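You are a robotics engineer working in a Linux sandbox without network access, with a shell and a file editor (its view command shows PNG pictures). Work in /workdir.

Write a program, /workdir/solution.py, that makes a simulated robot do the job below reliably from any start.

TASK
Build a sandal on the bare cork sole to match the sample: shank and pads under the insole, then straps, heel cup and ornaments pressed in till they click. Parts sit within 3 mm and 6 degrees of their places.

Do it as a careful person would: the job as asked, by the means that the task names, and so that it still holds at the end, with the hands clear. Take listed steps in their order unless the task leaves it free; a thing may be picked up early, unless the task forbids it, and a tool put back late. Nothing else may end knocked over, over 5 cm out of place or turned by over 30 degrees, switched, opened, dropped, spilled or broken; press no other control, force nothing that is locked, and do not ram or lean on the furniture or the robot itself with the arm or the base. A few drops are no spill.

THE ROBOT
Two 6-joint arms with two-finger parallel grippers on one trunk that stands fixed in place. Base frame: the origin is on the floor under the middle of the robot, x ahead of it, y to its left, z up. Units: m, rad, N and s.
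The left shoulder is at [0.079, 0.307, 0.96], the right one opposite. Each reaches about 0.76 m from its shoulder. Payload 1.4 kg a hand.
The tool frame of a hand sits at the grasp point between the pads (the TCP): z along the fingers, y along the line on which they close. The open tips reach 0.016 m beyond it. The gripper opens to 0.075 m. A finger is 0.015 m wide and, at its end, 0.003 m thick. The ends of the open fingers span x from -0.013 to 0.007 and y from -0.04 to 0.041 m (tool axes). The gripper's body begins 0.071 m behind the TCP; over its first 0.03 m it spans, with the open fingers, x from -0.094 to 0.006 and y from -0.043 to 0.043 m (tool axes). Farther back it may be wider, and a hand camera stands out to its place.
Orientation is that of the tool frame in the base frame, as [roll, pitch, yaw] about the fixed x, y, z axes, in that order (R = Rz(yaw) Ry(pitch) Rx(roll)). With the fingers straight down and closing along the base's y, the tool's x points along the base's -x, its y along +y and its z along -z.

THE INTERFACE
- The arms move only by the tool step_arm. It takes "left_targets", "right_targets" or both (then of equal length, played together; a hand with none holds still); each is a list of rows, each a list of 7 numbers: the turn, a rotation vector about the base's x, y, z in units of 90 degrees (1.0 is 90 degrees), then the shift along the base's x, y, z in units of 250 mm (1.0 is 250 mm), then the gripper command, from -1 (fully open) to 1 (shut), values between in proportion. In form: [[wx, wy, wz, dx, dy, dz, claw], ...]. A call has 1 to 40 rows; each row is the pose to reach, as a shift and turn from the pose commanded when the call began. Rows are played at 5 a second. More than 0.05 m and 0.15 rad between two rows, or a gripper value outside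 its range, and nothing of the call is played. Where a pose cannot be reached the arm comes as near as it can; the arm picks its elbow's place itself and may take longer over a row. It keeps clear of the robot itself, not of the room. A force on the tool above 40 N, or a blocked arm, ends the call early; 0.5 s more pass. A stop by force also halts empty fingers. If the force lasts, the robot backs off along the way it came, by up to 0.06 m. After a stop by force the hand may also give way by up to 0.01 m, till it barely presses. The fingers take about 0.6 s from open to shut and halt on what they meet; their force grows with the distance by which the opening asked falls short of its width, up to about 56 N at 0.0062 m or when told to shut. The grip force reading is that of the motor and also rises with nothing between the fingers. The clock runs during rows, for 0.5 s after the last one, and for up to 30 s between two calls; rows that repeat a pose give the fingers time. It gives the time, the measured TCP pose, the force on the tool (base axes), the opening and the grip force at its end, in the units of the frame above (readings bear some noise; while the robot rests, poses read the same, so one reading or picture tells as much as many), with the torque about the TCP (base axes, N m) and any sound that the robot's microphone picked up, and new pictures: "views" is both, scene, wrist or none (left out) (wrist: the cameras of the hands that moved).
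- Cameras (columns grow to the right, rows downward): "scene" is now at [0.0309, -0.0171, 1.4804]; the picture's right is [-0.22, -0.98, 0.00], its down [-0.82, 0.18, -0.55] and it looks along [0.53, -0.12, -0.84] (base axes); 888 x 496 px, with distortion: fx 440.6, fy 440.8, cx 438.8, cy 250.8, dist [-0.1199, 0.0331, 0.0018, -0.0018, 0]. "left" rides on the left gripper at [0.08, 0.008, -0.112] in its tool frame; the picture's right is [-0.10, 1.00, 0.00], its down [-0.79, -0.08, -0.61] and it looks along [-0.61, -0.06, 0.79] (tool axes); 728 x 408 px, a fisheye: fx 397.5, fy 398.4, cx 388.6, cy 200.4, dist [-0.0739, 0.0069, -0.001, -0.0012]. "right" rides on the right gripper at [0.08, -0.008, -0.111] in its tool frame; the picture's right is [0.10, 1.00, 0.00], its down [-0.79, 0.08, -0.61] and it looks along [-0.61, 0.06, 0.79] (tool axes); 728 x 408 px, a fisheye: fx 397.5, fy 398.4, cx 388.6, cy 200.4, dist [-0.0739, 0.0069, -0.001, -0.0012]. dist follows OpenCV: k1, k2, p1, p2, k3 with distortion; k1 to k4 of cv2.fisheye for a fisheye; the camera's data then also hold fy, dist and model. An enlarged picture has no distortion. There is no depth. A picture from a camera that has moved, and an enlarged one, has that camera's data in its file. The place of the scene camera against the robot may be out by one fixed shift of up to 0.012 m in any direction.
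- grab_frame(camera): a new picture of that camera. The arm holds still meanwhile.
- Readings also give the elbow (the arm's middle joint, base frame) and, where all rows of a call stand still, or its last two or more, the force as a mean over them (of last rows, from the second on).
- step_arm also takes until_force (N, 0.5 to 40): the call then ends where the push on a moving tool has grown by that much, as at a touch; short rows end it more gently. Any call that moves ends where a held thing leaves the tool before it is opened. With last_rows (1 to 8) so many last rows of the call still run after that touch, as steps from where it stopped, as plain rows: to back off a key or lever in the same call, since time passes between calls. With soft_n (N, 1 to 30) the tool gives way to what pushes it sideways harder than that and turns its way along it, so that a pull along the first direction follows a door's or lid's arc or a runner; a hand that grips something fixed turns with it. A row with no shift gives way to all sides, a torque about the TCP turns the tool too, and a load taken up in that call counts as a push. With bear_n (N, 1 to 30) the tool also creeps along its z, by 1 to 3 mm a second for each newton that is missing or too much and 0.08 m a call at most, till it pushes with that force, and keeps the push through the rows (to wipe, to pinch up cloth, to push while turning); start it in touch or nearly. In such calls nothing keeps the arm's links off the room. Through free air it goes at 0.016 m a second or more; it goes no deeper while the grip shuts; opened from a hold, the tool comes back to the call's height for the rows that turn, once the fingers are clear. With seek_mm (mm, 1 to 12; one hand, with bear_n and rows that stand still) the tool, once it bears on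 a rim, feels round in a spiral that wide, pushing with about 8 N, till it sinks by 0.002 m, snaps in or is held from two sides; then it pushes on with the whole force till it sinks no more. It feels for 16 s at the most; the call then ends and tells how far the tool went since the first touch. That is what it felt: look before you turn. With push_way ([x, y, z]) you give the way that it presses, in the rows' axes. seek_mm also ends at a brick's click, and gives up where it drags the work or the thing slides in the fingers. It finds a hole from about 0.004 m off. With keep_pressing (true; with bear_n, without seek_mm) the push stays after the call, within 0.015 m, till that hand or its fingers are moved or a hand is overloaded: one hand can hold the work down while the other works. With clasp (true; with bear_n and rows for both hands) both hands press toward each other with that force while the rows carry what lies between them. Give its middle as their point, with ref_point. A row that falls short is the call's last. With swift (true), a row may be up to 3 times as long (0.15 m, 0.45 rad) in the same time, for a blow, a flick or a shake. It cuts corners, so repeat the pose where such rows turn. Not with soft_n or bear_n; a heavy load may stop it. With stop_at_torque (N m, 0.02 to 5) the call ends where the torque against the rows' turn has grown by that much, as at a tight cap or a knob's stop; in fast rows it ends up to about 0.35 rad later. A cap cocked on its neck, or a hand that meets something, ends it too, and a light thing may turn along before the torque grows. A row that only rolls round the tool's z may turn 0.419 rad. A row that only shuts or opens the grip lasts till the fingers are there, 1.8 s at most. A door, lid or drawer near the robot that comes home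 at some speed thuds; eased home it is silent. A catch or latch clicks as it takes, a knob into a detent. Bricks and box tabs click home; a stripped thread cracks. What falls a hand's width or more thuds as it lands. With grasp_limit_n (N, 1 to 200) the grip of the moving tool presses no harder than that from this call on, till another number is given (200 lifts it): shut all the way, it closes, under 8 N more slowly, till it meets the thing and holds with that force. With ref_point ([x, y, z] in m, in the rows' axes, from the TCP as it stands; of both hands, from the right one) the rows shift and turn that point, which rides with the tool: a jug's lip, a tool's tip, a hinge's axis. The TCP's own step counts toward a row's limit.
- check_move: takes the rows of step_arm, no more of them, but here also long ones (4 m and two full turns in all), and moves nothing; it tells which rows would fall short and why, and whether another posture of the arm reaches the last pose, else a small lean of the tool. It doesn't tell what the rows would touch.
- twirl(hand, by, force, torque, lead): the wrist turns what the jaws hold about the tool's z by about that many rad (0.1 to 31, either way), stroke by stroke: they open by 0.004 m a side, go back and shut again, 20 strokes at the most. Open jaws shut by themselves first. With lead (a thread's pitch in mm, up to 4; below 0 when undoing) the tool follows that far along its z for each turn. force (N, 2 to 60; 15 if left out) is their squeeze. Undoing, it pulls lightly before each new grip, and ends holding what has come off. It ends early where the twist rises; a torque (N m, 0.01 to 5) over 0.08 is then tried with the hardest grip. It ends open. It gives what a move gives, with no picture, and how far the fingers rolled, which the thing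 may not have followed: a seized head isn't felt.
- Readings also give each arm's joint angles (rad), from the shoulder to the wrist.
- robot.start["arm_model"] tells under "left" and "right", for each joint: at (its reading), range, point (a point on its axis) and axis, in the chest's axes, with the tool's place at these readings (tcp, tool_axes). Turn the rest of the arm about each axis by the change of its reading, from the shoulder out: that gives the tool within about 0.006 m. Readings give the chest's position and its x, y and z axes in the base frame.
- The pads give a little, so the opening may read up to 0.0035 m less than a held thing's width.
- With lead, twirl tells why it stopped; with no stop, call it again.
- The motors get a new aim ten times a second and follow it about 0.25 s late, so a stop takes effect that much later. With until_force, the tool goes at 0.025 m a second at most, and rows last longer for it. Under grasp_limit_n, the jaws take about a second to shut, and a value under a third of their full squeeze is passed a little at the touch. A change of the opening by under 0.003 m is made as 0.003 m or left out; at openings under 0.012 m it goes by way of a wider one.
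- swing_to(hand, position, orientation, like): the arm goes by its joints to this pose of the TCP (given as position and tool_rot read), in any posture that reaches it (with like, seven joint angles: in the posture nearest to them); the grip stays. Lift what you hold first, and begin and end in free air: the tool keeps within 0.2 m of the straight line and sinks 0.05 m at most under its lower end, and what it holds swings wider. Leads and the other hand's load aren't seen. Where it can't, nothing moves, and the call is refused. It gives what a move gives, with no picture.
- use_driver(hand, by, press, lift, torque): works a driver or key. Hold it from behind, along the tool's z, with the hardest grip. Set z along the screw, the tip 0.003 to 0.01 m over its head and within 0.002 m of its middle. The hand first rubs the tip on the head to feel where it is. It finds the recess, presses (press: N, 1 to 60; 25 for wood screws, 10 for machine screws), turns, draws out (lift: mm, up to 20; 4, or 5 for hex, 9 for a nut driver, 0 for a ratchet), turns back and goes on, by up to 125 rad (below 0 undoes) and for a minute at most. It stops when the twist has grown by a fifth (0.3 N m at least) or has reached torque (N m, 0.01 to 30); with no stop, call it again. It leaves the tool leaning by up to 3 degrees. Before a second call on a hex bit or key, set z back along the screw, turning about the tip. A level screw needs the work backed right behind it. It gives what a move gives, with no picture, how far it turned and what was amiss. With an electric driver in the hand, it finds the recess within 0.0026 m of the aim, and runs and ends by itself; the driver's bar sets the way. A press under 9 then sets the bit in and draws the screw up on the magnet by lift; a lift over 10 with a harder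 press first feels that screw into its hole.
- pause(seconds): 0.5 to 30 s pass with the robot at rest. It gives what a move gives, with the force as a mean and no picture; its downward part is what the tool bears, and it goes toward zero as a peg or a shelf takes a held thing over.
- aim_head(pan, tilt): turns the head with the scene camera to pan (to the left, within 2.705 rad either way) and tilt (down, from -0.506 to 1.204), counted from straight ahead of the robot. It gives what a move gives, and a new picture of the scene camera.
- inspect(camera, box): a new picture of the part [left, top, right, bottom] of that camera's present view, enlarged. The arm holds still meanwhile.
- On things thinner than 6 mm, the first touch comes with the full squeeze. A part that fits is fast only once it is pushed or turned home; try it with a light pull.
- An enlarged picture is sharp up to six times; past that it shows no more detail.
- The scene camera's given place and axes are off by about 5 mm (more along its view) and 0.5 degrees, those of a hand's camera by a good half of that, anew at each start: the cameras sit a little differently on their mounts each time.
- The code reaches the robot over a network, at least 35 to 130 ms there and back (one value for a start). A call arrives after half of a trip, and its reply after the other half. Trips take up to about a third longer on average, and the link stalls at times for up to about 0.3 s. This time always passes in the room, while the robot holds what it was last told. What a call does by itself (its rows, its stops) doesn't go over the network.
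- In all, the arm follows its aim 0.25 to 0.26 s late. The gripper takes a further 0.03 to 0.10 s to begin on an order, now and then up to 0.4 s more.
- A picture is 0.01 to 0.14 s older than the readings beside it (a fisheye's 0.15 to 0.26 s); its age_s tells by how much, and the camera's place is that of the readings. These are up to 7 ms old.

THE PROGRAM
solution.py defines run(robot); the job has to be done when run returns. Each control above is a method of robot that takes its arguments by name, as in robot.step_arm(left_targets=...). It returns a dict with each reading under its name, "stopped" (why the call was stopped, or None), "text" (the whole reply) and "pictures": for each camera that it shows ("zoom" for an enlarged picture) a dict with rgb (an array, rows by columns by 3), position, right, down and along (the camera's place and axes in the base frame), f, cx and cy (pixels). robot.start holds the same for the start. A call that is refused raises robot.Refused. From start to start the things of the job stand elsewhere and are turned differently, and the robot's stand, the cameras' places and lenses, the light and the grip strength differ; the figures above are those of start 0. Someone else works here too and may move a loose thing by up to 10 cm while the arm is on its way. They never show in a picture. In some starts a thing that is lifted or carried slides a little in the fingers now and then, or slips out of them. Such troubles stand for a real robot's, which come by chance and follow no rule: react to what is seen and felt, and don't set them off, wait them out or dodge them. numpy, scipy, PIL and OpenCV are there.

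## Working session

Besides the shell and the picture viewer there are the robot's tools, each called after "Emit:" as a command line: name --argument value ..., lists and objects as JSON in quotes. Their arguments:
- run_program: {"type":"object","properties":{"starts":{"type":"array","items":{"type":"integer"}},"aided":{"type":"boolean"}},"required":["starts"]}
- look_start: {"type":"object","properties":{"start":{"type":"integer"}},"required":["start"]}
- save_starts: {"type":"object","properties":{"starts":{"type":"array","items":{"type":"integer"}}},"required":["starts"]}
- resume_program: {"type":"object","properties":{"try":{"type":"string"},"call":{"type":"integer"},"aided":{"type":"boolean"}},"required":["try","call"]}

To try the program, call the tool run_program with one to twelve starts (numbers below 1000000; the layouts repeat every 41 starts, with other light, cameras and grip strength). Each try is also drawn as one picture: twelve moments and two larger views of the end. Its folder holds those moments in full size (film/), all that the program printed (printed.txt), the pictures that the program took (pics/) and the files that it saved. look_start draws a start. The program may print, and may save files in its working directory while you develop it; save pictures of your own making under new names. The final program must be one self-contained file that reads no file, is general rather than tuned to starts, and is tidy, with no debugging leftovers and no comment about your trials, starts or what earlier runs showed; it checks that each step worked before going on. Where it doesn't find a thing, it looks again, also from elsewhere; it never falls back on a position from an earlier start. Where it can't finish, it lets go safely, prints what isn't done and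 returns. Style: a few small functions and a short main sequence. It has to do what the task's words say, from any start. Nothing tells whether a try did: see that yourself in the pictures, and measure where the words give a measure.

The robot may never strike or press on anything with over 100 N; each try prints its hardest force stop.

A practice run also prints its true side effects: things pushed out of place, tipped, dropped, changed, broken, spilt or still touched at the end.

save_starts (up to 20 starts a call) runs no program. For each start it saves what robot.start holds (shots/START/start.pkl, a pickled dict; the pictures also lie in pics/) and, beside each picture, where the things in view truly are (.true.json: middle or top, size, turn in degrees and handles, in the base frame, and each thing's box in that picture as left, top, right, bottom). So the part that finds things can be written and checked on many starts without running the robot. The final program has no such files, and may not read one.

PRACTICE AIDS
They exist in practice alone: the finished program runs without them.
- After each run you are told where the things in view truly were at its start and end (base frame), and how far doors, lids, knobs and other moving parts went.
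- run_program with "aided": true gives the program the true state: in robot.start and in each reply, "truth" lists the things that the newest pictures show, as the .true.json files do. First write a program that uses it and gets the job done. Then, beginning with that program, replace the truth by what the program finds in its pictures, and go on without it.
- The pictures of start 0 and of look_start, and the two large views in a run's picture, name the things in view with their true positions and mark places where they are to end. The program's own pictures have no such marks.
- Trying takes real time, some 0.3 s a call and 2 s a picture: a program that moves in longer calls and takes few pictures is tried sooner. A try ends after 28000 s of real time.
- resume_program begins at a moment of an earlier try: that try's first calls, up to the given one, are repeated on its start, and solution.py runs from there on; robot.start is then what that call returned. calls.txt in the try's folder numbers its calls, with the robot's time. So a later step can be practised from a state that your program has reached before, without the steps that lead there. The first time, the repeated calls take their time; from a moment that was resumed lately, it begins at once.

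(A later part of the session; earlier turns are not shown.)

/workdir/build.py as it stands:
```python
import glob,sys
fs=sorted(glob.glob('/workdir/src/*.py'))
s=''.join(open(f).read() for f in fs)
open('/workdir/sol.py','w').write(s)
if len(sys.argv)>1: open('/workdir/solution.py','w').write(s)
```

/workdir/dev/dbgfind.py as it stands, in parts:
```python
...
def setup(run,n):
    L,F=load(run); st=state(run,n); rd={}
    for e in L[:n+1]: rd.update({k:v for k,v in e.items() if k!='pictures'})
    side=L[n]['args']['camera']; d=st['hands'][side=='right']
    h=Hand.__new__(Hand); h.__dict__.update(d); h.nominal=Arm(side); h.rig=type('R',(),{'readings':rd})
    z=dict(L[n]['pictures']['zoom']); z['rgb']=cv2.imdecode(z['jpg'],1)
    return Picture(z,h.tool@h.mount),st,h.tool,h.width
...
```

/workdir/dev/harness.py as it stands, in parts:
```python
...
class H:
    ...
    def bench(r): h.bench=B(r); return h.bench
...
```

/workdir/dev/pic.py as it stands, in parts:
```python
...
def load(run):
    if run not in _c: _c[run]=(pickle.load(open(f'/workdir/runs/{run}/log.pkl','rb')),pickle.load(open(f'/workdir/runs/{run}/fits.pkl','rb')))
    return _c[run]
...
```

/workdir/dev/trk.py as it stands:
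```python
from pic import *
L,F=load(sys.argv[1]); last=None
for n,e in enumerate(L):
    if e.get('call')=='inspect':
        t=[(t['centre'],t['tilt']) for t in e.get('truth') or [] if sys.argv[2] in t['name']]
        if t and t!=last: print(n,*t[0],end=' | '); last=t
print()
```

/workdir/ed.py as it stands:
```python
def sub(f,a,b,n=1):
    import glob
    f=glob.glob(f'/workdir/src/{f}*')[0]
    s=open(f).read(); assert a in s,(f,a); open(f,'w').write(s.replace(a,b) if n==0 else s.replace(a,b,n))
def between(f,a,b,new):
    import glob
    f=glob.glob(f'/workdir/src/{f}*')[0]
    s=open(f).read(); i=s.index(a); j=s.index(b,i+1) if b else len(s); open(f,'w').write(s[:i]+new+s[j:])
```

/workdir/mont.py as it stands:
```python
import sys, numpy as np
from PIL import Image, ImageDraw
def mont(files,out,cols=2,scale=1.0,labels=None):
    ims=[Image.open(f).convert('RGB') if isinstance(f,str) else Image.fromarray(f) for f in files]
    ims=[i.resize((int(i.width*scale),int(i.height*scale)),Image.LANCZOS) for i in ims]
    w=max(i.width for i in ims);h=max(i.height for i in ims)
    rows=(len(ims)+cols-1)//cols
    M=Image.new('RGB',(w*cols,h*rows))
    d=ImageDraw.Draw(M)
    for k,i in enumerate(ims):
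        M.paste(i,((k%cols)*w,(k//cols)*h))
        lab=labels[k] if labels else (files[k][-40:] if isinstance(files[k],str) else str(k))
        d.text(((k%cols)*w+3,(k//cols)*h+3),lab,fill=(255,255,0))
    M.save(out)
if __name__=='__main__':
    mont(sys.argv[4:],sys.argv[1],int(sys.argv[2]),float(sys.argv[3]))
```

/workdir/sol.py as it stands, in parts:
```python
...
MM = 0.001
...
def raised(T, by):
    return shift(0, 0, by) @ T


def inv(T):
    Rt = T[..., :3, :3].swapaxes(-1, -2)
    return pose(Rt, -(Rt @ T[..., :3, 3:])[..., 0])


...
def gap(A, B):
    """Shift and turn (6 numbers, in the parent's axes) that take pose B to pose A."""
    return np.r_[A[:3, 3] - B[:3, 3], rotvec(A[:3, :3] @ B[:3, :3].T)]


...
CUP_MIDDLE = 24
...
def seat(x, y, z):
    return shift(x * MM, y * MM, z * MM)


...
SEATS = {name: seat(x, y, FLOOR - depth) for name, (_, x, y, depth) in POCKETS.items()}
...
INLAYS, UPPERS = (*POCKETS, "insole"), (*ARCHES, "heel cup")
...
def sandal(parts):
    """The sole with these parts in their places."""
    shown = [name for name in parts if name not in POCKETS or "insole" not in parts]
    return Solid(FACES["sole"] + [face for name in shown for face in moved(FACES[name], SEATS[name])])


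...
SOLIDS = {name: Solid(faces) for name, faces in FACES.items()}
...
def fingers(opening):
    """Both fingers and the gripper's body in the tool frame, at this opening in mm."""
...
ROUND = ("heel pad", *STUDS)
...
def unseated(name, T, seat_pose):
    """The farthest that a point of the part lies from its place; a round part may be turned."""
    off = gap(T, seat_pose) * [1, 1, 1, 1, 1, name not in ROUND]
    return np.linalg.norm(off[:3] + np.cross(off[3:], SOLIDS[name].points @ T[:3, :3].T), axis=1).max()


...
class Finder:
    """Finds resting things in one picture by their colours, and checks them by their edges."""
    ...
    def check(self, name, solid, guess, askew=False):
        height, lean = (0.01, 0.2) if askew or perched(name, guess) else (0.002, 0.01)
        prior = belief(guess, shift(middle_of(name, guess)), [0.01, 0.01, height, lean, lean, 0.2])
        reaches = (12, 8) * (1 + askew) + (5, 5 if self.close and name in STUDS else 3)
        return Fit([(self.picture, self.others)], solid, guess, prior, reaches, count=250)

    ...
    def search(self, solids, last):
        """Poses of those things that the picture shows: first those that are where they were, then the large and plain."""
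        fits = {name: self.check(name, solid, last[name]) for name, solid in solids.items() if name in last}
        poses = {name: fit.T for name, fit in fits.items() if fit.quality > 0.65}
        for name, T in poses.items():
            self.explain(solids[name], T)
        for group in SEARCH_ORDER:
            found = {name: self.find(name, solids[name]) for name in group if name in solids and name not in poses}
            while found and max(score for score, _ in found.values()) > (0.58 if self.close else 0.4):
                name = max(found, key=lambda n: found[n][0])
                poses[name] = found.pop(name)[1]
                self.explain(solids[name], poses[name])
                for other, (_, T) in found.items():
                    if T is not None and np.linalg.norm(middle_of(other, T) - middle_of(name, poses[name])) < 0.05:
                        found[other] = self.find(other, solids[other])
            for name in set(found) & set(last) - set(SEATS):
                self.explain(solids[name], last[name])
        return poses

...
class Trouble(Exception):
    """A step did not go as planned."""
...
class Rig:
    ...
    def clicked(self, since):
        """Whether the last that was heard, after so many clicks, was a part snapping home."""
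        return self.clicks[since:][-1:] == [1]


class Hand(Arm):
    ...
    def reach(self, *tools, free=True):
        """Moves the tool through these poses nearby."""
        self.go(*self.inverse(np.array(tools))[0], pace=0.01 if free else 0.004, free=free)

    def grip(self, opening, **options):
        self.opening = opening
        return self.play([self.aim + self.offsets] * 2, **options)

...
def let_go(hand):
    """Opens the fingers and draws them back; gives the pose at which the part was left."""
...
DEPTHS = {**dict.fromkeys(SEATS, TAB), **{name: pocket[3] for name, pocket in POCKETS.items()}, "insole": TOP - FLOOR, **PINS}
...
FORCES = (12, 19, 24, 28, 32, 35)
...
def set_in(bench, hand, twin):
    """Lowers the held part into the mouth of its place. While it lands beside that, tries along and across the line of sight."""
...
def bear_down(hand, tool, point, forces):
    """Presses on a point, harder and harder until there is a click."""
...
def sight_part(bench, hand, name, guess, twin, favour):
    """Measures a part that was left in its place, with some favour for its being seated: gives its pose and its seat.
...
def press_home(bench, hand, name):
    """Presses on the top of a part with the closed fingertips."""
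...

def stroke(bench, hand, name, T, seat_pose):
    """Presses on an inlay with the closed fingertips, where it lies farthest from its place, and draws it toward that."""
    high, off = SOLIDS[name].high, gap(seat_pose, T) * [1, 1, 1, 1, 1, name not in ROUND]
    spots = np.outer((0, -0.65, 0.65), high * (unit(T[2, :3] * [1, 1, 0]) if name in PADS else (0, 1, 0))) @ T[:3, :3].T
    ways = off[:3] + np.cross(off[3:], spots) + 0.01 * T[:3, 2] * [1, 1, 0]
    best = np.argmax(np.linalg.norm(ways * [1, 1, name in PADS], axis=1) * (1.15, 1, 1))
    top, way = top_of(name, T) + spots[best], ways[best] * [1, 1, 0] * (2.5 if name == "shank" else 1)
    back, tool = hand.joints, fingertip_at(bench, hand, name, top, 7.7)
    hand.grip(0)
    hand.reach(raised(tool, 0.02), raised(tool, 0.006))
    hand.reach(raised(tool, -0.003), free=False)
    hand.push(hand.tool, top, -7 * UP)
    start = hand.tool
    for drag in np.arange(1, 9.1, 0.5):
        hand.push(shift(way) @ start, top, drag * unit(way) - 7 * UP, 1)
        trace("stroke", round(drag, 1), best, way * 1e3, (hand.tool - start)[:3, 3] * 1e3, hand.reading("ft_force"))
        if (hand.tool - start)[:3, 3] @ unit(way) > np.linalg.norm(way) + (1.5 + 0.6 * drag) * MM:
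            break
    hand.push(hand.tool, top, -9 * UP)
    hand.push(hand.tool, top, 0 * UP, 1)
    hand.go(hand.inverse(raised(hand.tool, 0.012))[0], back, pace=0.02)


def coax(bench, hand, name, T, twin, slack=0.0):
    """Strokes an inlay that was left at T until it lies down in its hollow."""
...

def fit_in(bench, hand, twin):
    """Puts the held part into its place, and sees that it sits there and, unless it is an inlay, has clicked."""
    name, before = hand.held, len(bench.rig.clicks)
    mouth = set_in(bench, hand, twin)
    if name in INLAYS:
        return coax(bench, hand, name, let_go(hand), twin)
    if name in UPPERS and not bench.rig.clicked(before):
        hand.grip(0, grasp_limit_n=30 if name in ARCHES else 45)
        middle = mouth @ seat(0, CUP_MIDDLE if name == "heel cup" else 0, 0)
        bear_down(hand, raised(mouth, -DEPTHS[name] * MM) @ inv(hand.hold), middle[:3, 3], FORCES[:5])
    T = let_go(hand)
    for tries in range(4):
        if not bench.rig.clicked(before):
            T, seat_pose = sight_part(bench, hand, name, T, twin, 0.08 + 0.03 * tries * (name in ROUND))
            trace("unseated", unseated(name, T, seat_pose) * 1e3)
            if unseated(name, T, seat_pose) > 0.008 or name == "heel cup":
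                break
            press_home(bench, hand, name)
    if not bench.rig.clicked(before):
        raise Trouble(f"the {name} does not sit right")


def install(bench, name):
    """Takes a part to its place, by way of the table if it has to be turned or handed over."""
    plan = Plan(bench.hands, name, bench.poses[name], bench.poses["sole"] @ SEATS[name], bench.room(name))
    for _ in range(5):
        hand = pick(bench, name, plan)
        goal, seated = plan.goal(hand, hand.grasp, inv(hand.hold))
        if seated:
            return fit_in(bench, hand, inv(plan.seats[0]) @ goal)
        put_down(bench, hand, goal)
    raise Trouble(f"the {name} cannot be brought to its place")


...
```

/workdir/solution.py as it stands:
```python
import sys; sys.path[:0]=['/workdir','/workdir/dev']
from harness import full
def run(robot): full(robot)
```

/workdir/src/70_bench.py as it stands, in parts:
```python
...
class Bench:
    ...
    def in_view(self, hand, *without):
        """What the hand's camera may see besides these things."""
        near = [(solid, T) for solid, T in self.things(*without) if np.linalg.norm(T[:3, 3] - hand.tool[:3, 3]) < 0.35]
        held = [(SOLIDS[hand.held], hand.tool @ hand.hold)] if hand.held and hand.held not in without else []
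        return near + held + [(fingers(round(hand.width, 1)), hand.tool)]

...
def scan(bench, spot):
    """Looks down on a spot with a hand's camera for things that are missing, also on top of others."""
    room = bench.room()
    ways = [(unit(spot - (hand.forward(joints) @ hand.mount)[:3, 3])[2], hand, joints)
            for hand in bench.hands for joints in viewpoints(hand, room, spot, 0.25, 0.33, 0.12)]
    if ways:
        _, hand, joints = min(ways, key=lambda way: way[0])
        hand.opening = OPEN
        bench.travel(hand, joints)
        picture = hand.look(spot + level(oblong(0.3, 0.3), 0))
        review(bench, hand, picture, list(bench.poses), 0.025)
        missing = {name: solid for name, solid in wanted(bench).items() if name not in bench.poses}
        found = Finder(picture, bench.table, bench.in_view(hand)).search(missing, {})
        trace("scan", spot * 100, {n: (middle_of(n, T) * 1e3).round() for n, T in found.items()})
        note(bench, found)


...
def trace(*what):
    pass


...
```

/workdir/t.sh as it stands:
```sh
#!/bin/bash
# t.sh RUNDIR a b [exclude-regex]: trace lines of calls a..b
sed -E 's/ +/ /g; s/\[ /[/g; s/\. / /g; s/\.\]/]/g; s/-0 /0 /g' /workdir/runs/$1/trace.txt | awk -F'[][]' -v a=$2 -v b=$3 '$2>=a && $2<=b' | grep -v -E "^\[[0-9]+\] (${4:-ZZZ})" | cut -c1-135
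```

```bash
cd /workdir && python3 - <<'E'
from ed import *
between('85','def fit_in(','def install(','''def press_held(hand, mouth):
    """Presses a strap or the heel cup home with the grip that holds it. A cup that jams is let settle and gripped anew."""
    name, before, cup = hand.held, len(hand.rig.clicks), hand.held == "heel cup"
    tool, middle = raised(mouth, -DEPTHS[name] * MM) @ inv(hand.hold), mouth @ seat(0, CUP_MIDDLE * cup, 0)
    for tries in range(3 if cup else 1):
        if tries:
            hand.grip(hand.grasp.opening)
            hand.reach(raised(tool, 0.003))
        hand.grip(0, grasp_limit_n=45 if cup else 30)
        bear_down(hand, tool, middle[:3, 3], FORCES[:5])
        if hand.rig.clicked(before):
            break


def fit_in(bench, hand, twin):
    """Puts the held part into its place, and sees that it sits there and, unless it is an inlay, has clicked."""
    name, before = hand.held, len(bench.rig.clicks)
    mouth = set_in(bench, hand, twin)
    if name in INLAYS:
        return coax(bench, hand, name, let_go(hand), twin)
    if name in UPPERS and not bench.rig.clicked(before):
        press_held(hand, mouth)
    T = bench.poses[name] = let_go(hand)
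    for tries in range(0 if name == "heel cup" else 4):
        if not bench.rig.clicked(before):
            T, seat_pose = sight_part(bench, hand, name, T, twin, 0.08 + 0.03 * tries * (name in ROUND))
            trace("unseated", unseated(name, T, seat_pose) * 1e3)
            if unseated(name, T, seat_pose) > 0.008:
                break
            press_home(bench, hand, name)
    if not bench.rig.clicked(before):
        raise Trouble(f"the {name} does not sit right")


''')
sub('70','''        found = Finder(picture, bench.table, bench.in_view(hand)).search(missing, {})
''','''        seats = {name: bench.poses["sole"] @ SEATS[name] for name in bench.strayed & set(UPPERS)}
        found = Finder(picture, bench.table, bench.in_view(hand)).search(missing, seats)
''')
sub('40',"if fit.quality > 0.65}","if fit.quality > 0.65 and fit.seen > 60}")
E
python3 build.py; cat > dev/dbg91.py <<'E'
from dbgfind import *
run,name='078_start91','heel cup'
for n in (485,498,500,502):
    p,st,tool,width=setup(run,n)
    known=[(sandal(st['built']) if k=='sole' else SOLIDS[k],T) for k,T in st['poses'].items() if k!=name and np.linalg.norm(T[:3,3]-tool[:3,3])<.35]+[(fingers(round(width,1)),tool)]
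    L,F=load(run); S=[f for f in F if f[0]<=n and f[1]=='sole'][-1][3]
    known=[(s,S if len(s.points)==len(sandal(st['built']).points) else T) for s,T in known]
    Fi=Finder(p,st['table'],known); fit=Fi.check(name,SOLIDS[name],S@SEATS[name]); print(n,fit.quality,fit.seen,gap(fit.T,S@SEATS[name])*1e3)
E
cd dev; python3 dbg91.py; grep -E "^\[(485|498|500)\]" ../runs/078_start91/trace.txt | cut -c1-100
```

```text
485 0.769652650822669 142 [ -2.072  -0.528  -1.466  43.363 -82.714  42.452]
498 0.8790849673202614 81 [-1.633  0.15   2.566 13.487 11.971 29.319]
500 0.9447415329768271 174 [ -0.875  -1.308   0.313 -12.57   -0.707  11.867]
502 0.0 0 [0. 0. 0. 0. 0. 0.]
[485] scan [53.  15.7 74. ] {}
[498] sole l q 0.81 n 180 [ 0.   0.4 -2.3  1.5 -3.5  0.3]
[498] scan [43.3 10.9 74. ] {}
[500] sole l q 0.69 n 228 [ 4.3  2.6 -2.2  0.6 -0.7 -0.2]
[500] sample l q 0.83 n 196 [-2.   0.8 -2.3  0.3 -0.2 -0. ]
[500] scan [63.3 10.9 74. ] {}
```

```bash
cd /workdir && n=$(grep "BUILT shank" runs/078_start140/trace.txt | tr -d '[' | cut -d']' -f1); m=$(grep "BUILT heel pad" runs/078_start140/trace.txt | tr -d '[' | cut -d']' -f1); ./t.sh 078_start140 $n $m "stroke|insole|sample|forefoot|shank|.*stud|toe|CHECK" | head -70; (cd dev; python3 trk.py 078_start140 "heel pad";  python3 trk.py 078_start140 "cork sole")
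```

```text
[116] sole l q 0.91 n 872 [0.7 -0.5 0.2 0 -0.2 -0.1]
[116] part shank l q 1.00 n 457 [-0.2 0.3 -0.2 0 -0.5 0.1]
[116] unseated 0.5001028277905608 TRUE [-0.4 -0.2 -0.1] yaw 0.0 tilt 0
[116] BUILT shank TRUE [-0.4 -0.2 -0.1] yaw 0.0 tilt 0
[118] heel pad l q 0.94 n 500 [-0.6 1.1 -2.6 0 0 0.5]
[118] sole l q 0.95 n 45 [-2.6 1.4 -2.4 0.2 0.3 0.2]
[120] heel pad l q 0.42 n 499 [-0.1 -0.6 0.9 0 0.1 -0.5]
[120] TROUBLE the heel pad is not where it was
[122] scan [22.1 29.8 74 ] {'heel pad': array([174., 297., 742])}
[124] heel pad l q 0.94 n 500 [-0.1 0.7 -2.8 0 0 1.7]
[124] sole l q 0.95 n 30 [-2.6 0.1 -2.5 -0.2 -0.1 -0.1]
[126] heel pad l q 0.46 n 500 [-0.7 -0.1 1.5 -0.1 0 -1.8]
[129] felt heel pad [-0.4 -0.1 -0.1] [0.4, -0.1, 5.0]
[132] at grasp [1.4 0 -1.1 -0.1 -6.6 -1.5]
[133] at grasp [0.4 -0.3 -0.1 1.2 -1.3 3.8]
[134] gripped heel pad 33.4 35.700000097981246 16.2
[136] hold heel pad l q 0.35 n 740 [0.5 0.2 -0.8 -0.3 -0.3 0.1]
[136] TROUBLE the heel pad is not held as it should be
[145] scan [22.1 29.8 74 ] {'heel pad': array([174., 298., 742])}
[147] heel pad l q 0.94 n 500 [0.1 0 -2.5 0 0 1.5]
[149] heel pad l q 0.50 n 500 [-0.3 0.6 1.1 -0.1 0 0.5]
[152] felt heel pad [0.3 -0.4 0.4] [0.9, -0.7, 5.6]
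[155] at grasp [1.2 0.2 0.2 0.2 -5.3 1.4]
[156] gripped heel pad 33.8 35.700000097981246 15.8
[158] hold heel pad l q 0.28 n 751 [0.3 -0.2 -0.3 0 -0.3 -0.2]
[158] TROUBLE the heel pad is not held as it should be
[167] scan [22.1 29.8 74 ] {'heel pad': array([174., 298., 742])}
[169] heel pad l q 0.94 n 500 [-0.3 -0.2 -2.5 0 0 2.1]
[169] sole l q 0.97 n 30 [-2.9 -0.4 -2.5 -0.2 -0.2 -0.2]
[171] heel pad l q 0.55 n 500 [-0.1 0.1 1.2 0.1 0 1.8]
[174] felt heel pad [0.1 0.2 -0.1] [3.5, -0.4, 6.0]
[177] at grasp [0.5 -0.2 -0.1 -0.6 3 -2.5]
[178] gripped heel pad 33.8 35.700000097981246 15.9
[180] hold heel pad l q 0.36 n 748 [0.2 0 -0.7 -0.1 -0.1 -0.5]
[180] TROUBLE the heel pad is not held as it should be
[187] scan [22.1 29.9 74 ] {'heel pad': array([176., 299., 743])}
[189] heel pad l q 0.94 n 478 [-0.1 0.4 -1.8 0.1 -0.1 1 ]
[189] sole l q 0.81 n 33 [-2.5 0.2 -1.6 -0.1 -0.7 0.3]
[191] heel pad l q 0.92 n 500 [-0.3 -0.2 0.4 0 0.1 1.6]
[194] felt heel pad [0.7 0.7 -0.1] [2.1, -0.7, 5.5]
[197] at grasp [-0.3 -0.2 -0.2 1 2.3 0.5]
[198] gripped heel pad 33.8 35.700000097981246 15.7
[200] hold heel pad l q 0.65 n 742 [-0.1 -0.2 -0.1 0 -1.4 0 ]
[203] hold heel pad l q 0.67 n 740 [0.1 0.2 1 -1.3 -0.6 0 ]
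[203] sole l q 0.78 n 683 [-3.1 2.3 -0.1 0.3 -0.2 -0.2]
[203] aim [-6 2.4 -8.4 1.3 -0.3 -1 ] miss 1.4 tilt 1.0 TRUE [5.7 -2.3 8.4] yaw 84.0 tilt 1
[205] hold heel pad l q 0.67 n 747 [-0.5 0.7 3.1 3.8 1.8 0.3]
[205] sole l q 0.74 n 637 [0.7 0.2 -0.4 0.1 0.5 0.2]
[205] aim [-2.9 0.5 -2.9 0.8 1.2 -0.1] miss 1.2 tilt 0.8 TRUE [3.7 -1.3 3.4] yaw 83.0 tilt 2
[207] hold heel pad l q 0.67 n 740 [0.1 0.4 2.6 -1.9 -0.8 0 ]
[207] sole l q 0.80 n 662 [-0.3 0.2 0 0.1 0.2 0 ]
[207] aim [-0.7 1.3 -2.7 1.4 0.6 0 ] miss 1.3 tilt 1.0 TRUE [1.7 -2.3 3.4] yaw 83.0 tilt 1
[209] hold heel pad l q 0.69 n 747 [-0.4 0.6 3.4 3.6 1.9 0 ]
[209] sole l q 0.78 n 636 [0.4 -0.2 0 0 -0.2 0.1]
[209] aim [-1.9 0.6 -2.9 1.2 0.8 0.1] miss 0.1 tilt 1.0 TRUE [2.7 -1.3 3.4] yaw 83.0 tilt 1
[211] sole l q 0.78 n 618 [-0.6 0 -0.2 0 0.3 -0.1]
[211] down [-0.5 0.5 -2.2 -0.9 -0.2 -0.2] TRUE [0.7 -0.3 -1.6] yaw 83.0 tilt 2
[215] sole l q 0.78 n 777 [0 -0.8 0.4 -0.3 0 -0.1]
[215] home 0.8377037562012759
[215] part heel pad l q 0.93 n 499 [0.9 0.1 4.3 -2.5 -9.3 -0.5]
[215] unseated 3.1903669342437393 TRUE [0.7 -0.3 2.4] yaw 83.0 tilt 8
[236] sole l q 0.04 n 766 [-11.5 1 1.6 -0.4 0.2 0.5]
[236] TROUBLE the sole is not where it was
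[250] sole l q 0.84 n 807 [-2.1 -0.1 -2.9 -0.2 0.1 -0.1]
[250] part heel pad l q 0.86 n 380 [-0.3 0.2 0.7 0.4 0.8 0.1]
[250] unseated 0.6123168220613044 TRUE [-0.7 -0.1 -0.6] yaw 83.0 tilt 0
[250] BUILT heel pad TRUE [-0.7 -0.1 -0.6] yaw 83.0 tilt 0
6 [0.179, 0.298, 0.744] 0 | 136 [0.182, 0.298, 0.769] 1 | 145 [0.178, 0.299, 0.744] 0 | 158 [0.18, 0.3, 0.769] 1 | 167 [0.179, 0.299, 0.744] 0 | 180 [0.181, 0.3, 0.769] 0 | 187 [0.181, 0.3, 0.744] 0 | 200 [0.183, 0.3, 0.77] 1 | 203 [0.381, 0.282, 0.784] 1 | 205 [0.379, 0.283, 0.779] 2 | 207 [0.377, 0.282, 0.779] 1 | 209 [0.378, 0.283, 0.779] 1 | 211 [0.376, 0.284, 0.774] 2 | 215 [0.376, 0.284, 0.769] 8 | 236 [0.348, 0.291, 0.766] 0 | 709 [0.348, 0.29, 0.766] 0 | 
6 [0.381, 0.194, 0.757] 0 | 236 [0.373, 0.204, 0.757] 0 | 
```

```bash
cd /workdir && python3 mont.py v/m.png 4 0.45 runs/078_start140/f0120_heel_pad.jpg runs/078_start140/f0136_hold_heel_pad.jpg runs/078_start140/f0191_heel_pad.jpg runs/078_start140/f0215_part_heel_pad.jpg; ./t.sh 078_start140 216 236 | grep -E "stroke" | awk 'NR%2==1' | cut -c1-120; sed -n '/^def pad_faces/,/^$/p' src/20_models.py; sed -n '/^class Outline/,/^def slopes/p' src/30_vision.py
```

```text
[221] stroke 1.0 1 [-2.6 0.8 0 ] [-1.1 0.6 -0.1] [2.5, -1.4, 7.8]
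[223] stroke 2.0 1 [-2.6 0.8 0 ] [-2.1 0.8 0.1] [2.7, -1.2, 7.6]
[225] stroke 3.0 1 [-2.6 0.8 0 ] [-3.1 0.8 0.3] [3.1, -0.9, 7.9]
[227] stroke 4.0 1 [-2.6 0.8 0 ] [-3.5 1 0.3] [4.4, -2.0, 7.7]
[229] stroke 5.0 1 [-2.6 0.8 0 ] [-4 1.2 0.4] [4.2, -2.1, 7.5]
[231] stroke 6.0 1 [-2.6 0.8 0 ] [-5.2 1.3 0.3] [6.4, -1.8, 7.3]
def pad_faces(name, scale=1.0):
    shape, depth = scale * POCKETS[name][0], POCKETS[name][3]
    profile = ((0.9, 0), (0, 0.9), (0, depth - 0.9), (0.9, depth))
    return loft([level(shape - by * loop_normals(shape), z) for by, z in profile], PADS[name])

class Outline:
    """Points on the visible edges of a solid, with the change of tone to be expected across each."""

    def __init__(self, picture, solid, T, others=(), count=400):
        view = inv(picture.T)
        local = view @ T
        front = ((inv(local)[:3, 3] - solid.anchor) * solid.normal).sum(1) > 0
        a, b = front[solid.sides.T]
        edges = np.flatnonzero((a != b) | (a & solid.sharp))
        ends = picture.pixels(apply(T, solid.ends[edges]))
        along = ends[:, 1] - ends[:, 0]
        shown = ((ends.max(1) > 0) & (ends.min(1) < picture.size)).all(1)
        run = np.r_[0, np.cumsum(np.minimum(np.linalg.norm(along, axis=1), 1000) * shown + 1e-9)]
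        at = (np.arange(count) + (0.5 + 0.618 * np.arange(count)) % 1) / count * run[-1]
        k = np.maximum(np.searchsorted(run, at) - 1, 0)
        edge, part = edges[k], (at - run[k]) / (run[k + 1] - run[k])
        points = solid.ends[edge, 0] + part[:, None] * (solid.ends[edge, 1] - solid.ends[edge, 0])
        depth, pixels = apply(local, points)[:, 2], picture.pixels(apply(T, points))
        normal = unit(along[k])[:, ::-1] * [1, -1]
        rays = (np.r_[pixels - 0.05 * normal, pixels + 0.05 * normal] - picture.centre) / picture.f
        z, face = solid.hit(local, rays)
        own = face >= 0
        material = np.where(own, solid.material[face], TABLE)
        for other, place in others:
            z2, face2 = other.hit(view @ place, rays)
            nearer = z2 < z
            z[nearer], material[nearer], own[nearer] = z2[nearer], other.material[face2[nearer]], False
        z, own, material, face = (v.reshape(2, -1) for v in (z, own, material, face))
        on = own & ((np.abs(z - depth) < 0.6 * MM) | (face[..., None] == solid.sides[edge]).any(-1))
        smooth = on.all(0) & (material[0] == material[1]) & (solid.normal[face].prod(0).sum(1) > 0.8)
        keep = on.any(0) & (on | (z > depth - 0.6 * MM)).all(0) & ~smooth & picture.shows(apply(T, points), 3) & (depth > 0.02)
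        self.edge, self.part, self.points, self.normal = edge[keep], part[keep], points[keep], normal[keep]
        self.pixels, self.material, self.on = pixels[keep], material[:, keep], on[:, keep]
        self.change = TONES[self.material[1]] - TONES[self.material[0]]
        self.plain = np.linalg.norm(self.change, axis=1) < 0.05
        self.change[self.plain] = [0.1, 0, 0]
        self.spacing = run[-1] / count

    def strength(self, step):
        """How well steps of tone, one set for each point, agree with those expected: 0 to 1."""
        shape = (-1,) + (1,) * (step.ndim - 2)
        size = np.linalg.norm(self.change, axis=1).reshape(shape)
        seen = np.einsum("n...k,nk->n...", step, unit(self.change).astype(np.float32))
        seen = np.where(self.plain.reshape(shape), np.abs(step[..., 0]), seen)
        return np.maximum(seen, 0) / (np.abs(seen) + 0.25 * size + 0.03)

    def measure(self, picture, reach):
        """Offset of the best edge within reach (pixels) along each point's normal, and its strength."""
        blur = 0.8 if reach < 10 else 1.5
        stride = max(0.5, reach / 16)
        s = np.arange(-reach, reach + 0.01, stride)
        line = self.pixels[:, None] + s[:, None] * self.normal[:, None]
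        n, t = self.normal[:, None], self.normal[:, None, ::-1] * [1, -1]
        step = sum(picture.read(line + 1.3 * blur * n + k * t, blur) - picture.read(line - 1.3 * blur * n + k * t, blur)
                   for k in (-1.5, 0, 1.5)) / 3
        power = self.strength(step)
        peak = (power[:, 1:-1] >= power[:, :-2]) & (power[:, 1:-1] > power[:, 2:])
        best = np.argmax(peak * power[:, 1:-1] * (1 - 0.35 * (s[1:-1] / reach) ** 2), axis=1)
        rows = np.arange(len(best))
        a, b, c = (power[rows, best + i] for i in range(3))
        offset = s[best + 1] + stride * np.clip(0.5 * (a - c) / np.minimum(a - 2 * b + c, -1e-6), -1, 1)
        return offset, b * peak[rows, best]


def slopes(picture, outline, T):
```

View /workdir/v/m.png

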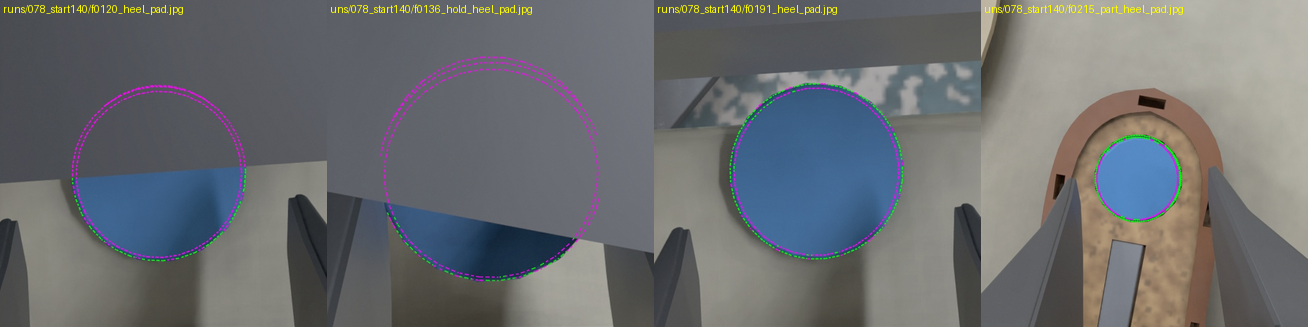

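```bash
cd /workdir && python3 - <<'E'
import pickle,numpy as np
np.set_printoptions(precision=1,suppress=True)
L=pickle.load(open('/workdir/runs/078_start140/log.pkl','rb'))
for n in list(range(214,222))+list(range(230,237)):
    e=L[n]; tr={t['name']:t for t in e.get('truth') or []}
    if 'left_position' in e: print(n,np.array(e['left_position'])*1e3,np.round(e['left_tool_rot'],2).tolist(),e['left_ft_force'],round(e['left_width']*1e3),len(e['args'].get('left_targets',[])),np.round(e['left_joint angles'],2).tolist(), [l for l in e['text'].split('\n') if 'reach' in l or 'stop' in l])
    else: print(n,e['call'],tr.get('cork sole',{}).get('centre'))
print(np.array(L[235]['args']['left_targets'])[:,:6]*[90,90,90,250,250,250])
E
```

```text
214 [388.4 279.4 822.4] [-3.05, -0.52, 1.75] [-0.4, 0.7, 0.3] 46 7 [0.36, 0.77, 0.0, 1.62, 1.12, 1.96, -0.94] []
215 inspect [0.381, 0.194, 0.757]
216 [388.5 279.5 822.4] [-3.05, -0.52, 1.75] [0.3, -0.2, -0.5] 0 2 [0.36, 0.77, 0.0, 1.62, 1.12, 1.96, -0.94] []
217 [369.9 288.7 809.5] [-3.12, -0.12, 2.21] [2.2, -0.6, -0.7] 0 20 [0.17, 0.54, 0.0, 1.88, 0.83, 1.64, -0.76] []
218 [365.7 289.8 792.2] [-3.13, -0.08, 2.25] [-1.8, 0.4, 0.5] 0 8 [0.15, 0.54, 0.0, 1.95, 0.72, 1.61, -0.73] []
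219 [367.3 290.1 787.5] [-3.13, -0.07, 2.27] [0.2, 0.6, 1.9] 0 7 [0.15, 0.55, 0.0, 1.95, 0.7, 1.61, -0.72] []
220 [367.3 289.5 786.8] [-3.13, -0.07, 2.27] [-0.2, -1.5, 5.8] 0 4 [0.15, 0.55, 0.0, 1.95, 0.7, 1.61, -0.72] []
221 [366.2 290.1 786.6] [-3.13, -0.06, 2.27] [2.5, -1.4, 7.8] 0 3 [0.15, 0.55, 0.0, 1.96, 0.69, 1.61, -0.72] []
230 [362.6 290.7 787.1] [-3.13, -0.08, 2.27] [6.0, -1.7, 7.0] 0 3 [0.15, 0.54, 0.0, 1.97, 0.7, 1.61, -0.72] []
231 [362.2 290.9 787.2] [-3.13, -0.08, 2.27] [6.4, -1.8, 7.3] 0 3 [0.15, 0.54, 0.0, 1.97, 0.7, 1.61, -0.72] []
232 [336.8 296.  789.5] [-3.06, -0.15, 2.26] [2.6, -1.1, 5.3] 0 3 [0.14, 0.55, 0.0, 1.98, 0.78, 1.61, -0.72] []
233 [338.4 295.2 788.6] [-3.06, -0.15, 2.26] [0.3, -0.1, 7.1] 0 4 [0.15, 0.55, 0.0, 1.98, 0.77, 1.61, -0.72] []
234 [338.7 296.  789.2] [-3.07, -0.15, 2.26] [1.5, -0.5, 2.6] 0 3 [0.14, 0.55, 0.0, 1.98, 0.78, 1.61, -0.72] []
235 [389.4 278.7 822.7] [-3.05, -0.52, 1.75] [-0.4, -0.2, 0.5] 0 15 [0.36, 0.77, 0.0, 1.61, 1.13, 1.96, -0.94] []
236 inspect [0.373, 0.204, 0.757]
[[ -0.6  -0.2  -0.1   2.8  -0.3  15.8]
 [  1.3   0.7  -2.7   6.6  -0.5  16.7]
 [  3.1   1.7  -5.3  10.5  -1.   17.7]
 [  4.9   2.7  -8.   14.6  -1.7  18.9]
 [  6.8   3.6 -10.6  18.8  -2.7  20.1]
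 [  8.6   4.6 -13.3  23.1  -3.9  21.6]
 [ 10.4   5.5 -16.   27.6  -5.4  23.1]
 [ 12.2   6.5 -18.8  32.1  -7.3  24.7]
 [ 14.1   7.5 -21.5  36.8  -9.4  26.4]
 [ 15.9   8.4 -24.3  41.6 -11.9  28.2]
 [ 17.8   9.4 -27.1  46.4 -14.7  30.1]
 [ 19.6  10.4 -29.9  51.3 -17.9  32.1]
 [ 19.6  10.4 -29.9  51.3 -17.9  32.1]
 [ 19.6  10.4 -29.9  51.3 -17.9  32.1]
 [ 19.1   9.7 -28.8  51.  -15.9  33.9]]
```

```bash
cd /workdir && python3 - <<'E'
import glob,re,numpy as np
for f in sorted(glob.glob('runs/07[1-8]*/trace.txt')):
    cur='?'; seq=[]
    for l in open(f):
        if 'gripped' in l: cur=l.split('gripped ')[1][:8]
        m=re.search(r'stroke ([\d.]+) (\d) \[(.*?)\] \[(.*?)\]',l)
        if m:
            w=np.array(m[3].split(),float); d=np.array(m[4].split(),float); seq.append(d@w/np.linalg.norm(w)); n=np.linalg.norm(w)
        elif seq and '] sole' in l: so=re.search(r'\[([^\[]*)\]$',l.strip())[1].split(); so=round(np.hypot(float(so[0]),float(so[1])),1),so[5]
        elif seq and ('unseated' in l or 'TROUBLE' in l):
            print(f[5:17],cur,f'way {n:.1f}',' '.join(f'{x:.1f}' for x in seq),'| sole',*so,'|',l.split(']',1)[1][9:14],l.split('tilt')[-1].strip()[:20]); seq=[]
E
```

```text
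071_start41/ ? way 1.5 1.2 2.7 3.7 4.4 5.6 | sole 2.1 0.2 |  10.6 21
071_start41/ ? way 1.3 5.6 | sole 0.2 0. |  9.97 19
071_start41/ ? way 1.2 6.5 | sole 0.2 0.1 |  8.76 17
071_start41/ ? way 1.5 9.1 | sole 0.1 -0. |  0.58 0
072_start50/ ? way 2.1 0.0 0.4 0.8 1.9 2.0 2.5 2.7 3.7 9.8 | sole 1.0 0. |  1.61 0
073_start54/ ? way 5.4 1.2 2.1 2.8 4.1 8.4 8.8 14.1 | sole 0.6 0. |  1.62 0
075_start85/ insole 6 way 0.7 1.8 1.9 2.5 2.9 3.3 7.1 | sole 0.4 -0. |  0.40 0
075_start87/ heel pad way 8.7 5.7 6.4 7.6 8.5 10.6 12.6 | sole 1.2 0.4 |  1.04 0
075_start87/ forefoot way 1.2 0.9 1.1 1.7 1.9 2.3 2.9 4.8 5.9 | sole 0.3 0. |  0.65 0
075_start93/ shank 12 way 14.4 2.9 3.2 3.5 7.0 7.4 7.8 8.2 8.4 12.9 14.1 14.5 14.6 25.1 | sole 18.0 3.3 |  0.57 0
075_start95/ heel pad way 3.0 0.9 1.9 2.5 3.4 3.7 4.4 5.3 7.1 10.2 | sole 0.7 0.2 |  0.33 0
075_start95/ forefoot way 0.2 1.6 2.4 2.8 3.3 | sole 1.7 -0.1 |  2.15 0
075_start95/ forefoot way 0.3 0.5 0.6 0.9 1.3 1.7 3.4 8.5 | sole 0.5 0. |  1.01 0
075_start95/ insole 6 way 0.9 0.3 1.0 1.6 2.6 6.7 | sole 1.2 -0. |  1.00 0
075_start96/ insole 6 way 0.8 1.3 1.9 2.5 2.7 5.9 | sole 0.5 0.1 |  0.58 0
076_start100 forefoot way 1.2 0.4 0.6 1.0 1.4 1.8 2.3 2.8 3.2 4.2 28.5 | sole 1.7 0.5 |  0.48 0
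076_start100 insole 6 way 1.3 0.6 1.2 1.7 2.2 2.6 9.4 | sole 0.4 -0.1 |  1.86 0
076_start103 insole 6 way 0.8 0.6 1.2 1.9 2.3 2.8 6.6 | sole 1.5 0.1 |  1.02 0
076_start88/ insole 6 way 0.6 0.8 1.4 2.2 4.9 | sole 0.2 0. |  0.54 0
076_start99/ forefoot way 1.9 0.9 1.0 1.3 1.8 2.2 2.7 3.1 3.4 3.6 4.1 7.1 | sole 1.1 0.1 |  0.60 0
078_start140 heel pad way 2.7 1.2 1.7 2.2 2.8 3.2 3.4 3.6 3.8 4.2 4.8 5.4 31.5 | sole 11.5 0.5 | the s [236] TROUBLE the so
078_start140 insole 6 way 1.4 1.2 1.7 2.4 2.7 3.3 9.6 | sole 1.1 0.1 |  1.58 0
078_start82/ shank 12 way 4.8 3.0 3.4 3.7 4.3 4.7 9.6 | sole 1.4 -0.1 |  0.51 0
078_start90/ shank 13 way 1.9 1.8 2.5 2.6 2.9 3.8 4.3 5.2 5.7 9.6 | sole 1.7 0.3 |  0.82 0
078_start90/ forefoot way 1.7 0.6 1.1 1.6 2.2 2.6 2.8 3.0 3.4 3.5 3.9 4.3 5.9 11.7 | sole 1.3 0.2 |  1.41 0
078_start91/ heel pad way 0.8 0.3 0.7 1.1 1.5 2.1 2.4 10.6 | sole 1.6 -0.3 |  0.85 0
078_start91/ forefoot way 0.4 1.3 1.8 2.3 2.7 3.3 3.7 4.3 | sole 0.3 -0.2 |  0.62 0
```

```bash
cd /workdir && python3 - <<'E'
from ed import *
sub('85',"def stroke(bench, hand, name, T, seat_pose):","def stroke(bench, hand, name, T, seat_pose, hardest):")
sub('85',"np.arange(1, 9.1, 0.5)","np.arange(1, hardest + 0.1, 0.5)")
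sub('85',"stroke(bench, hand, name, T, seat_pose)\n        T,","stroke(bench, hand, name, T, seat_pose, min(4.5 + tries, 9))\n        T,")
E
sed -n '/^FACES/,$p' src/20_models.py; sed -n '/^class Solid/,/^def /p' src/10_geom.py | head -70; grep -n "TONES" src/10_geom.py src/20_models.py | head -3; grep -n -A8 "^def fingers" src/20_models.py | head -3
```

```text
FACES = {"shank": prism(POCKETS["shank"][0], 0, 6, STEEL), **{name: pad_faces(name) for name in PADS}}
FACES.update({name: strap_faces(name) for name in ARCHES})
FACES.update({
    "sole": sole_faces(), "insole": prism(inset(9.6, 1), 0, 4, BEIGE), "heel cup": cup_faces(),
    "small stud": stud_faces(7, 5.1, 2.1, GOLD, GOLD), "large stud": stud_faces(11, 8, 3, SILVER, MIRROR), "buckle": buckle_faces(),
    "stand": stand_faces(), "block": prism(oblong(50, 30), 0, 12, WOOD), "rest": prism(oblong(30, 220), 0, 14, WOOD),
    "sign": sign_faces()})


@functools.lru_cache(maxsize=20)
def sandal(parts):
    """The sole with these parts in their places."""
    shown = [name for name in parts if name not in POCKETS or "insole" not in parts]
    return Solid(FACES["sole"] + [face for name in shown for face in moved(FACES[name], SEATS[name])])


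FACES["sample"] = [(m, [loop[::-1] * [-1, 1, 1] for loop in loops]) for m, loops in sandal(tuple(SEATS)).faces]
SOLIDS = {name: Solid(faces) for name, faces in FACES.items()}
CLOSE_UP = {**SOLIDS, **{name: Solid(FACES[name] + stitch_faces(name)) for name in ARCHES},
            **{name: Solid(pad_faces(name, 0.982)) for name in PADS},
            **{name: Solid(moved(FACES[name], 0.994 * np.eye(4))) for name in ("small stud", "large stud")}}

FINGER_RINGS = [(16, 4.2, -3.8, 0.1, 1.8), (15.5, 6, -5.4, 0.1, 2.7), (2, 6, -17.7, 0.1, 5.2), (-11.4, 6.1, -29.9, 0.9, 7.6),
                (-24.3, 6.2, -41, 1.6, 12.9), (-47.6, 6.3, -63, 3, 22.6), (-62, 6.4, -90, 3.6, 25)]


def tips(opening):
    """Corners of the pads' ends in the tool frame; they reach a little beyond what shows of the fingers."""
    return np.array([(x, y * (opening / 2 + 3), 17.2) for x in (-7.7, 7.7) for y in (-1, 1)]) * MM


@functools.lru_cache(maxsize=40)
def fingers(opening):
    """Both fingers and the gripper's body in the tool frame, at this opening in mm."""
    faces = prism(oblong(100, 86, -44), -90, -63, FINGER)
    for side in (-1, 1):
        faces += loft([[(x, side * (opening / 2 + y), z)
                        for x, y in ((front, inner), (front, outer), (back, min(outer, inner + 3)), (back, inner))]
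                       for z, front, back, inner, outer in FINGER_RINGS], FINGER)
    return Solid(faces)
class Solid:
    """Flat faces with their colours, and the edges where they meet."""

    def __init__(self, faces):
        self.faces = faces
        self.material = np.array([m for m, _ in faces])
        self.normal = unit(np.array([area_vector(loops[0]) for _, loops in faces]))
        self.anchor = np.array([loops[0].mean(0) for _, loops in faces]) * MM
        loops = [(f, loop) for f, (_, ls) in enumerate(faces) for loop in ls]
        ends = np.concatenate([np.stack([loop, np.roll(loop, -1, 0)], 1) for _, loop in loops])
        owner = np.concatenate([np.full(len(loop), f) for f, loop in loops])
        ids = np.unique(ends.reshape(-1, 3).round(4) + 0.0, axis=0, return_inverse=True)[1].reshape(-1, 2)
        _, self.first, edge = np.unique(np.sort(ids, 1), axis=0, return_index=True, return_inverse=True)
        self.ends = ends[self.first] * MM
        self.sides = np.stack([owner[self.first]] * 2, 1)
        self.sides[edge.ravel(), 1] = owner
        self.rims = sparse.csr_matrix((np.ones(len(owner), np.float32), (owner, edge.ravel())))
        a, b = self.sides.T
        self.sharp = (a == b) | (self.material[a] != self.material[b]) | ((self.normal[a] * self.normal[b]).sum(1) < 0.8)
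        self.points = np.unique(self.ends.reshape(-1, 3), axis=0)
        self.low, self.high = self.points.min(0), self.points.max(0)
        self.middle = (self.low + self.high) / 2
        self.radius = np.linalg.norm(self.points - self.middle, axis=1).max()

    def skin(self):
        """Points on the surface, about a millimetre apart, and their materials."""
        points, materials = [], []
        for (material, loops), n in zip(self.faces, self.normal):
            u = unit(loops[0][1] - loops[0][0])
            axes = np.stack([u, np.cross(n, u)])
            plane = [(loop - loops[0][0]) @ axes.T for loop in loops]
            low, size = plane[0].min(0), np.ptp(plane[0], axis=0) + 1e-6
            cells = np.ceil(size).astype(int)
            mask = cv2.fillPoly(np.zeros(cells[::-1] + 1, np.uint8),
                                [np.rint((p - low) / size * cells).astype(np.int32) for p in plane], 1)
            points.append((np.argwhere(mask)[:, ::-1] * size / cells + low) @ axes + loops[0][0])
            materials.append(np.full(len(points[-1]), material))
        points = np.concatenate(points)
        keep = np.unique(np.rint(points / 0.9).astype(int) @ [1, 1000, 1000000], return_index=True)[1]
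        return points[keep] * MM, np.concatenate(materials)[keep]

    def hit(self, T, rays):
        """Depth and face met by each ray (x, y at depth 1) of a camera in whose frame this lies at T."""
        depth, face = np.full(len(rays), np.inf), np.full(len(rays), -1)
        ends = apply(T, self.ends)
        if ends[..., 2].max() < 0.02:
            return depth, face
        ends = (ends[..., :2] / np.maximum(ends[..., 2:], 0.005)).astype(np.float32)
        near = np.flatnonzero(((rays >= ends.min((0, 1))) & (rays <= ends.max((0, 1)))).all(1))
        (x0, y0), (x1, y1) = ends.transpose(1, 2, 0)[..., None]
        x, y = rays[near].T.astype(np.float32)
        crossed = ((y0 > y) != (y1 > y)) & (((x1 - x0) * (y - y0) > (y1 - y0) * (x - x0)) == (y1 > y0))
        normal = self.normal @ T[:3, :3].T
        offset = (normal * apply(T, self.anchor)).sum(1)
        front = np.flatnonzero(offset < 0)
        f, r = np.nonzero((self.rims[front] @ crossed.astype(np.float32)).astype(np.int8) & 1)
        f, r = front[f], near[r]
        z = np.abs(offset[f] / ((normal[f, :2] * rays[r]).sum(1) + normal[f, 2] + 1e-12))
        order = np.argsort(-z)
        depth[r[order]], face[r[order]] = z[order], f[order]
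        return depth, face
src/10_geom.py:84:TONES = np.array([
192:def fingers(opening):
193-    """Both fingers and the gripper's body in the tool frame, at this opening in mm."""
194-    faces = prism(oblong(100, 86, -44), -90, -63, FINGER)
```

```bash
cd /workdir && n=$(grep "BUILT insole" runs/078_start83/trace.txt | tr -d '[' | cut -d']' -f1); m=$(grep "BUILT toe" runs/078_start83/trace.txt | tr -d '[' | cut -d']' -f1); ./t.sh 078_start83 $n $m | grep -E "\] (toe|hold|put|TROU|gripped|scan)" | head -50; (cd dev; python3 trk.py 078_start83 "toe strap")
```

```text
[243] toe strap r q 0.99 n 382 [-5 3.4 -1 -0.2 0.7 0.4]
[245] toe strap r q 0.97 n 341 [0.4 -0.4 1.4 0.2 -0.3 -1 ]
[248] gripped toe strap 3.2 5.282962144684704 29.3
[250] hold toe strap r q 0.76 n 516 [-1.9 5.6 -0.8 0 -0.6 6.4]
[253] hold toe strap r q 0.89 n 526 [-1 1.1 1.1 6 1.2 -0.8]
[254] put down [1.4 -0.3 5.4 12.5 2.8 -4.9]
[260] toe strap r q 0.34 n 405 [-9.5 -8.2 4.3 38 -7.5 -0.6]
[260] TROUBLE the toe strap is not where it was
[262] scan [33 -50.1 74 ] {'toe strap': array([609., -480., 748])}
[264] toe strap r q 0.82 n 205 [6.9 0 0.2 -0.4 -0.2 -1.8]
[266] toe strap r q 0.93 n 84 [0.7 1.1 -2.6 -0.8 0.6 -0.1]
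[269] gripped toe strap 0.0 5.554923134105369 46.4
[269] TROUBLE the fingers missed the toe strap
[276] scan [62.7 -46.6 74 ] {}
[278] scan [56.9 -49.5 74 ] {}
[280] scan [56.9 -31.1 74 ] {}
[283] scan [36.9 -49.5 74 ] {'toe strap': array([315., -521., 749])}
[285] toe strap r q 0.92 n 434 [-0.4 3 -1 0.2 -0.4 0 ]
[287] toe strap r q 0.67 n 445 [-0.1 0.6 1.6 0.6 -0.6 -0.2]
[289] gripped toe strap 3.0 4.9528098608436695 30.8
[291] hold toe strap r q 0.89 n 633 [0.1 0.4 -0.2 -1.6 1.6 0.8]
[293] hold toe strap r q 0.89 n 633 [0 0 0 0 0 0]
[294] put down [-0.2 -1.3 -0.4 -0.7 1 -3.9]
[299] toe strap r q 0.96 n 348 [0.9 -0.1 -3 -0.8 0.4 -0.9]
[301] toe strap r q 0.94 n 339 [0.1 1 1.4 -0.1 0.3 1.3]
[303] gripped toe strap 3.5 5.222741670958153 26.4
[305] hold toe strap r q 0.83 n 519 [2.9 1.3 2.3 2.7 -1.6 -5.2]
[307] hold toe strap r q 0.90 n 523 [0.3 -0.3 -0.5 1.4 -2.2 1.1]
[308] put down [0.4 0 0.5 7.9 0.3 0.2]
[314] toe strap r q 0.28 n 396 [-15.3 -9.7 1.5 29.3 0.2 -1 ]
[314] TROUBLE the toe strap is not where it was
[316] scan [33 -50.1 74 ] {'toe strap': array([609., -480., 748])}
[318] toe strap r q 0.48 n 192 [2.5 -5.7 0.3 0 0.3 -6 ]
[320] toe strap r q 0.65 n 374 [-5.4 -2.7 2.5 -2 -0.1 -2.1]
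[322] toe strap r q 0.47 n 390 [-1.2 0.8 3 -0.5 0.3 -0.6]
[324] toe strap r q 0.21 n 378 [6 6.7 5 0.5 -0.3 -1.6]
[324] TROUBLE the toe strap is not where it was
[327] scan [61.6 -47.4 74 ] {}
[341] toe strap r q 0.92 n 447 [-7.9 1.1 -0.8 0.5 0.2 0.4]
[343] toe strap r q 0.85 n 440 [-1 -0.2 0.8 -1.6 0.8 -0.5]
[347] gripped toe strap 4.1000000000000005 4.930104557241618 27.4
[349] hold toe strap r q 0.95 n 635 [-0.3 -0.1 0.5 0 -0.5 3.8]
[351] hold toe strap r q 0.94 n 634 [0 0 0 0 0 0]
[352] put down [-0.4 0 -0.5 -3.7 0.5 3.1]
[357] toe strap r q 0.95 n 345 [0.8 0.3 -2.8 -0.8 0.4 -0.6]
[359] toe strap r q 0.92 n 340 [-0.2 0.3 1.1 -0.1 0.3 1.4]
[362] gripped toe strap 3.8 5.222741670958153 34.4
[364] hold toe strap r q 0.80 n 514 [3.1 4.2 0.1 0.4 -0.2 -4.5]
[366] hold toe strap r q 0.91 n 512 [1.6 -0.3 3.6 -0.2 0.3 0.4]
[367] put down [0.3 -2.4 2 -3.2 6 -1.1]
7 [0.341, -0.083, 0.749] 90 | 250 [0.344, -0.078, 0.777] 89 | 253 [0.331, -0.499, 0.775] 12 | 260 [0.317, -0.517, 0.749] 90 | 291 [0.318, -0.52, 0.776] 90 | 293 [0.382, -0.413, 0.769] 91 | 299 [0.381, -0.412, 0.749] 90 | 305 [0.385, -0.411, 0.775] 92 | 307 [0.328, -0.501, 0.776] 13 | 314 [0.318, -0.518, 0.749] 90 | 349 [0.317, -0.519, 0.775] 90 | 351 [0.383, -0.412, 0.774] 91 | 357 [0.381, -0.411, 0.749] 90 | 364 [0.382, -0.409, 0.776] 90 | 366 [0.332, -0.501, 0.781] 8 | 372 [0.318, -0.52, 0.749] 90 | 408 [0.319, -0.523, 0.775] 90 | 410 [0.378, -0.41, 0.767] 91 | 416 [0.381, -0.411, 0.749] 90 | 422 [0.384, -0.41, 0.778] 88 | 424 [0.33, -0.5, 0.779] 5 | 431 [0.333, -0.5, 0.758] 0 | 437 [0.331, -0.5, 0.783] 1 | 439 [0.473, -0.115, 0.808] 1 | 441 [0.468, -0.112, 0.795] 1 | 443 [0.469, -0.114, 0.796] 1 | 446 [0.465, -0.115, 0.787] 0 | 456 [0.464, -0.115, 0.782] 0 | 607 [0.465, -0.115, 0.782] 0 | 
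```

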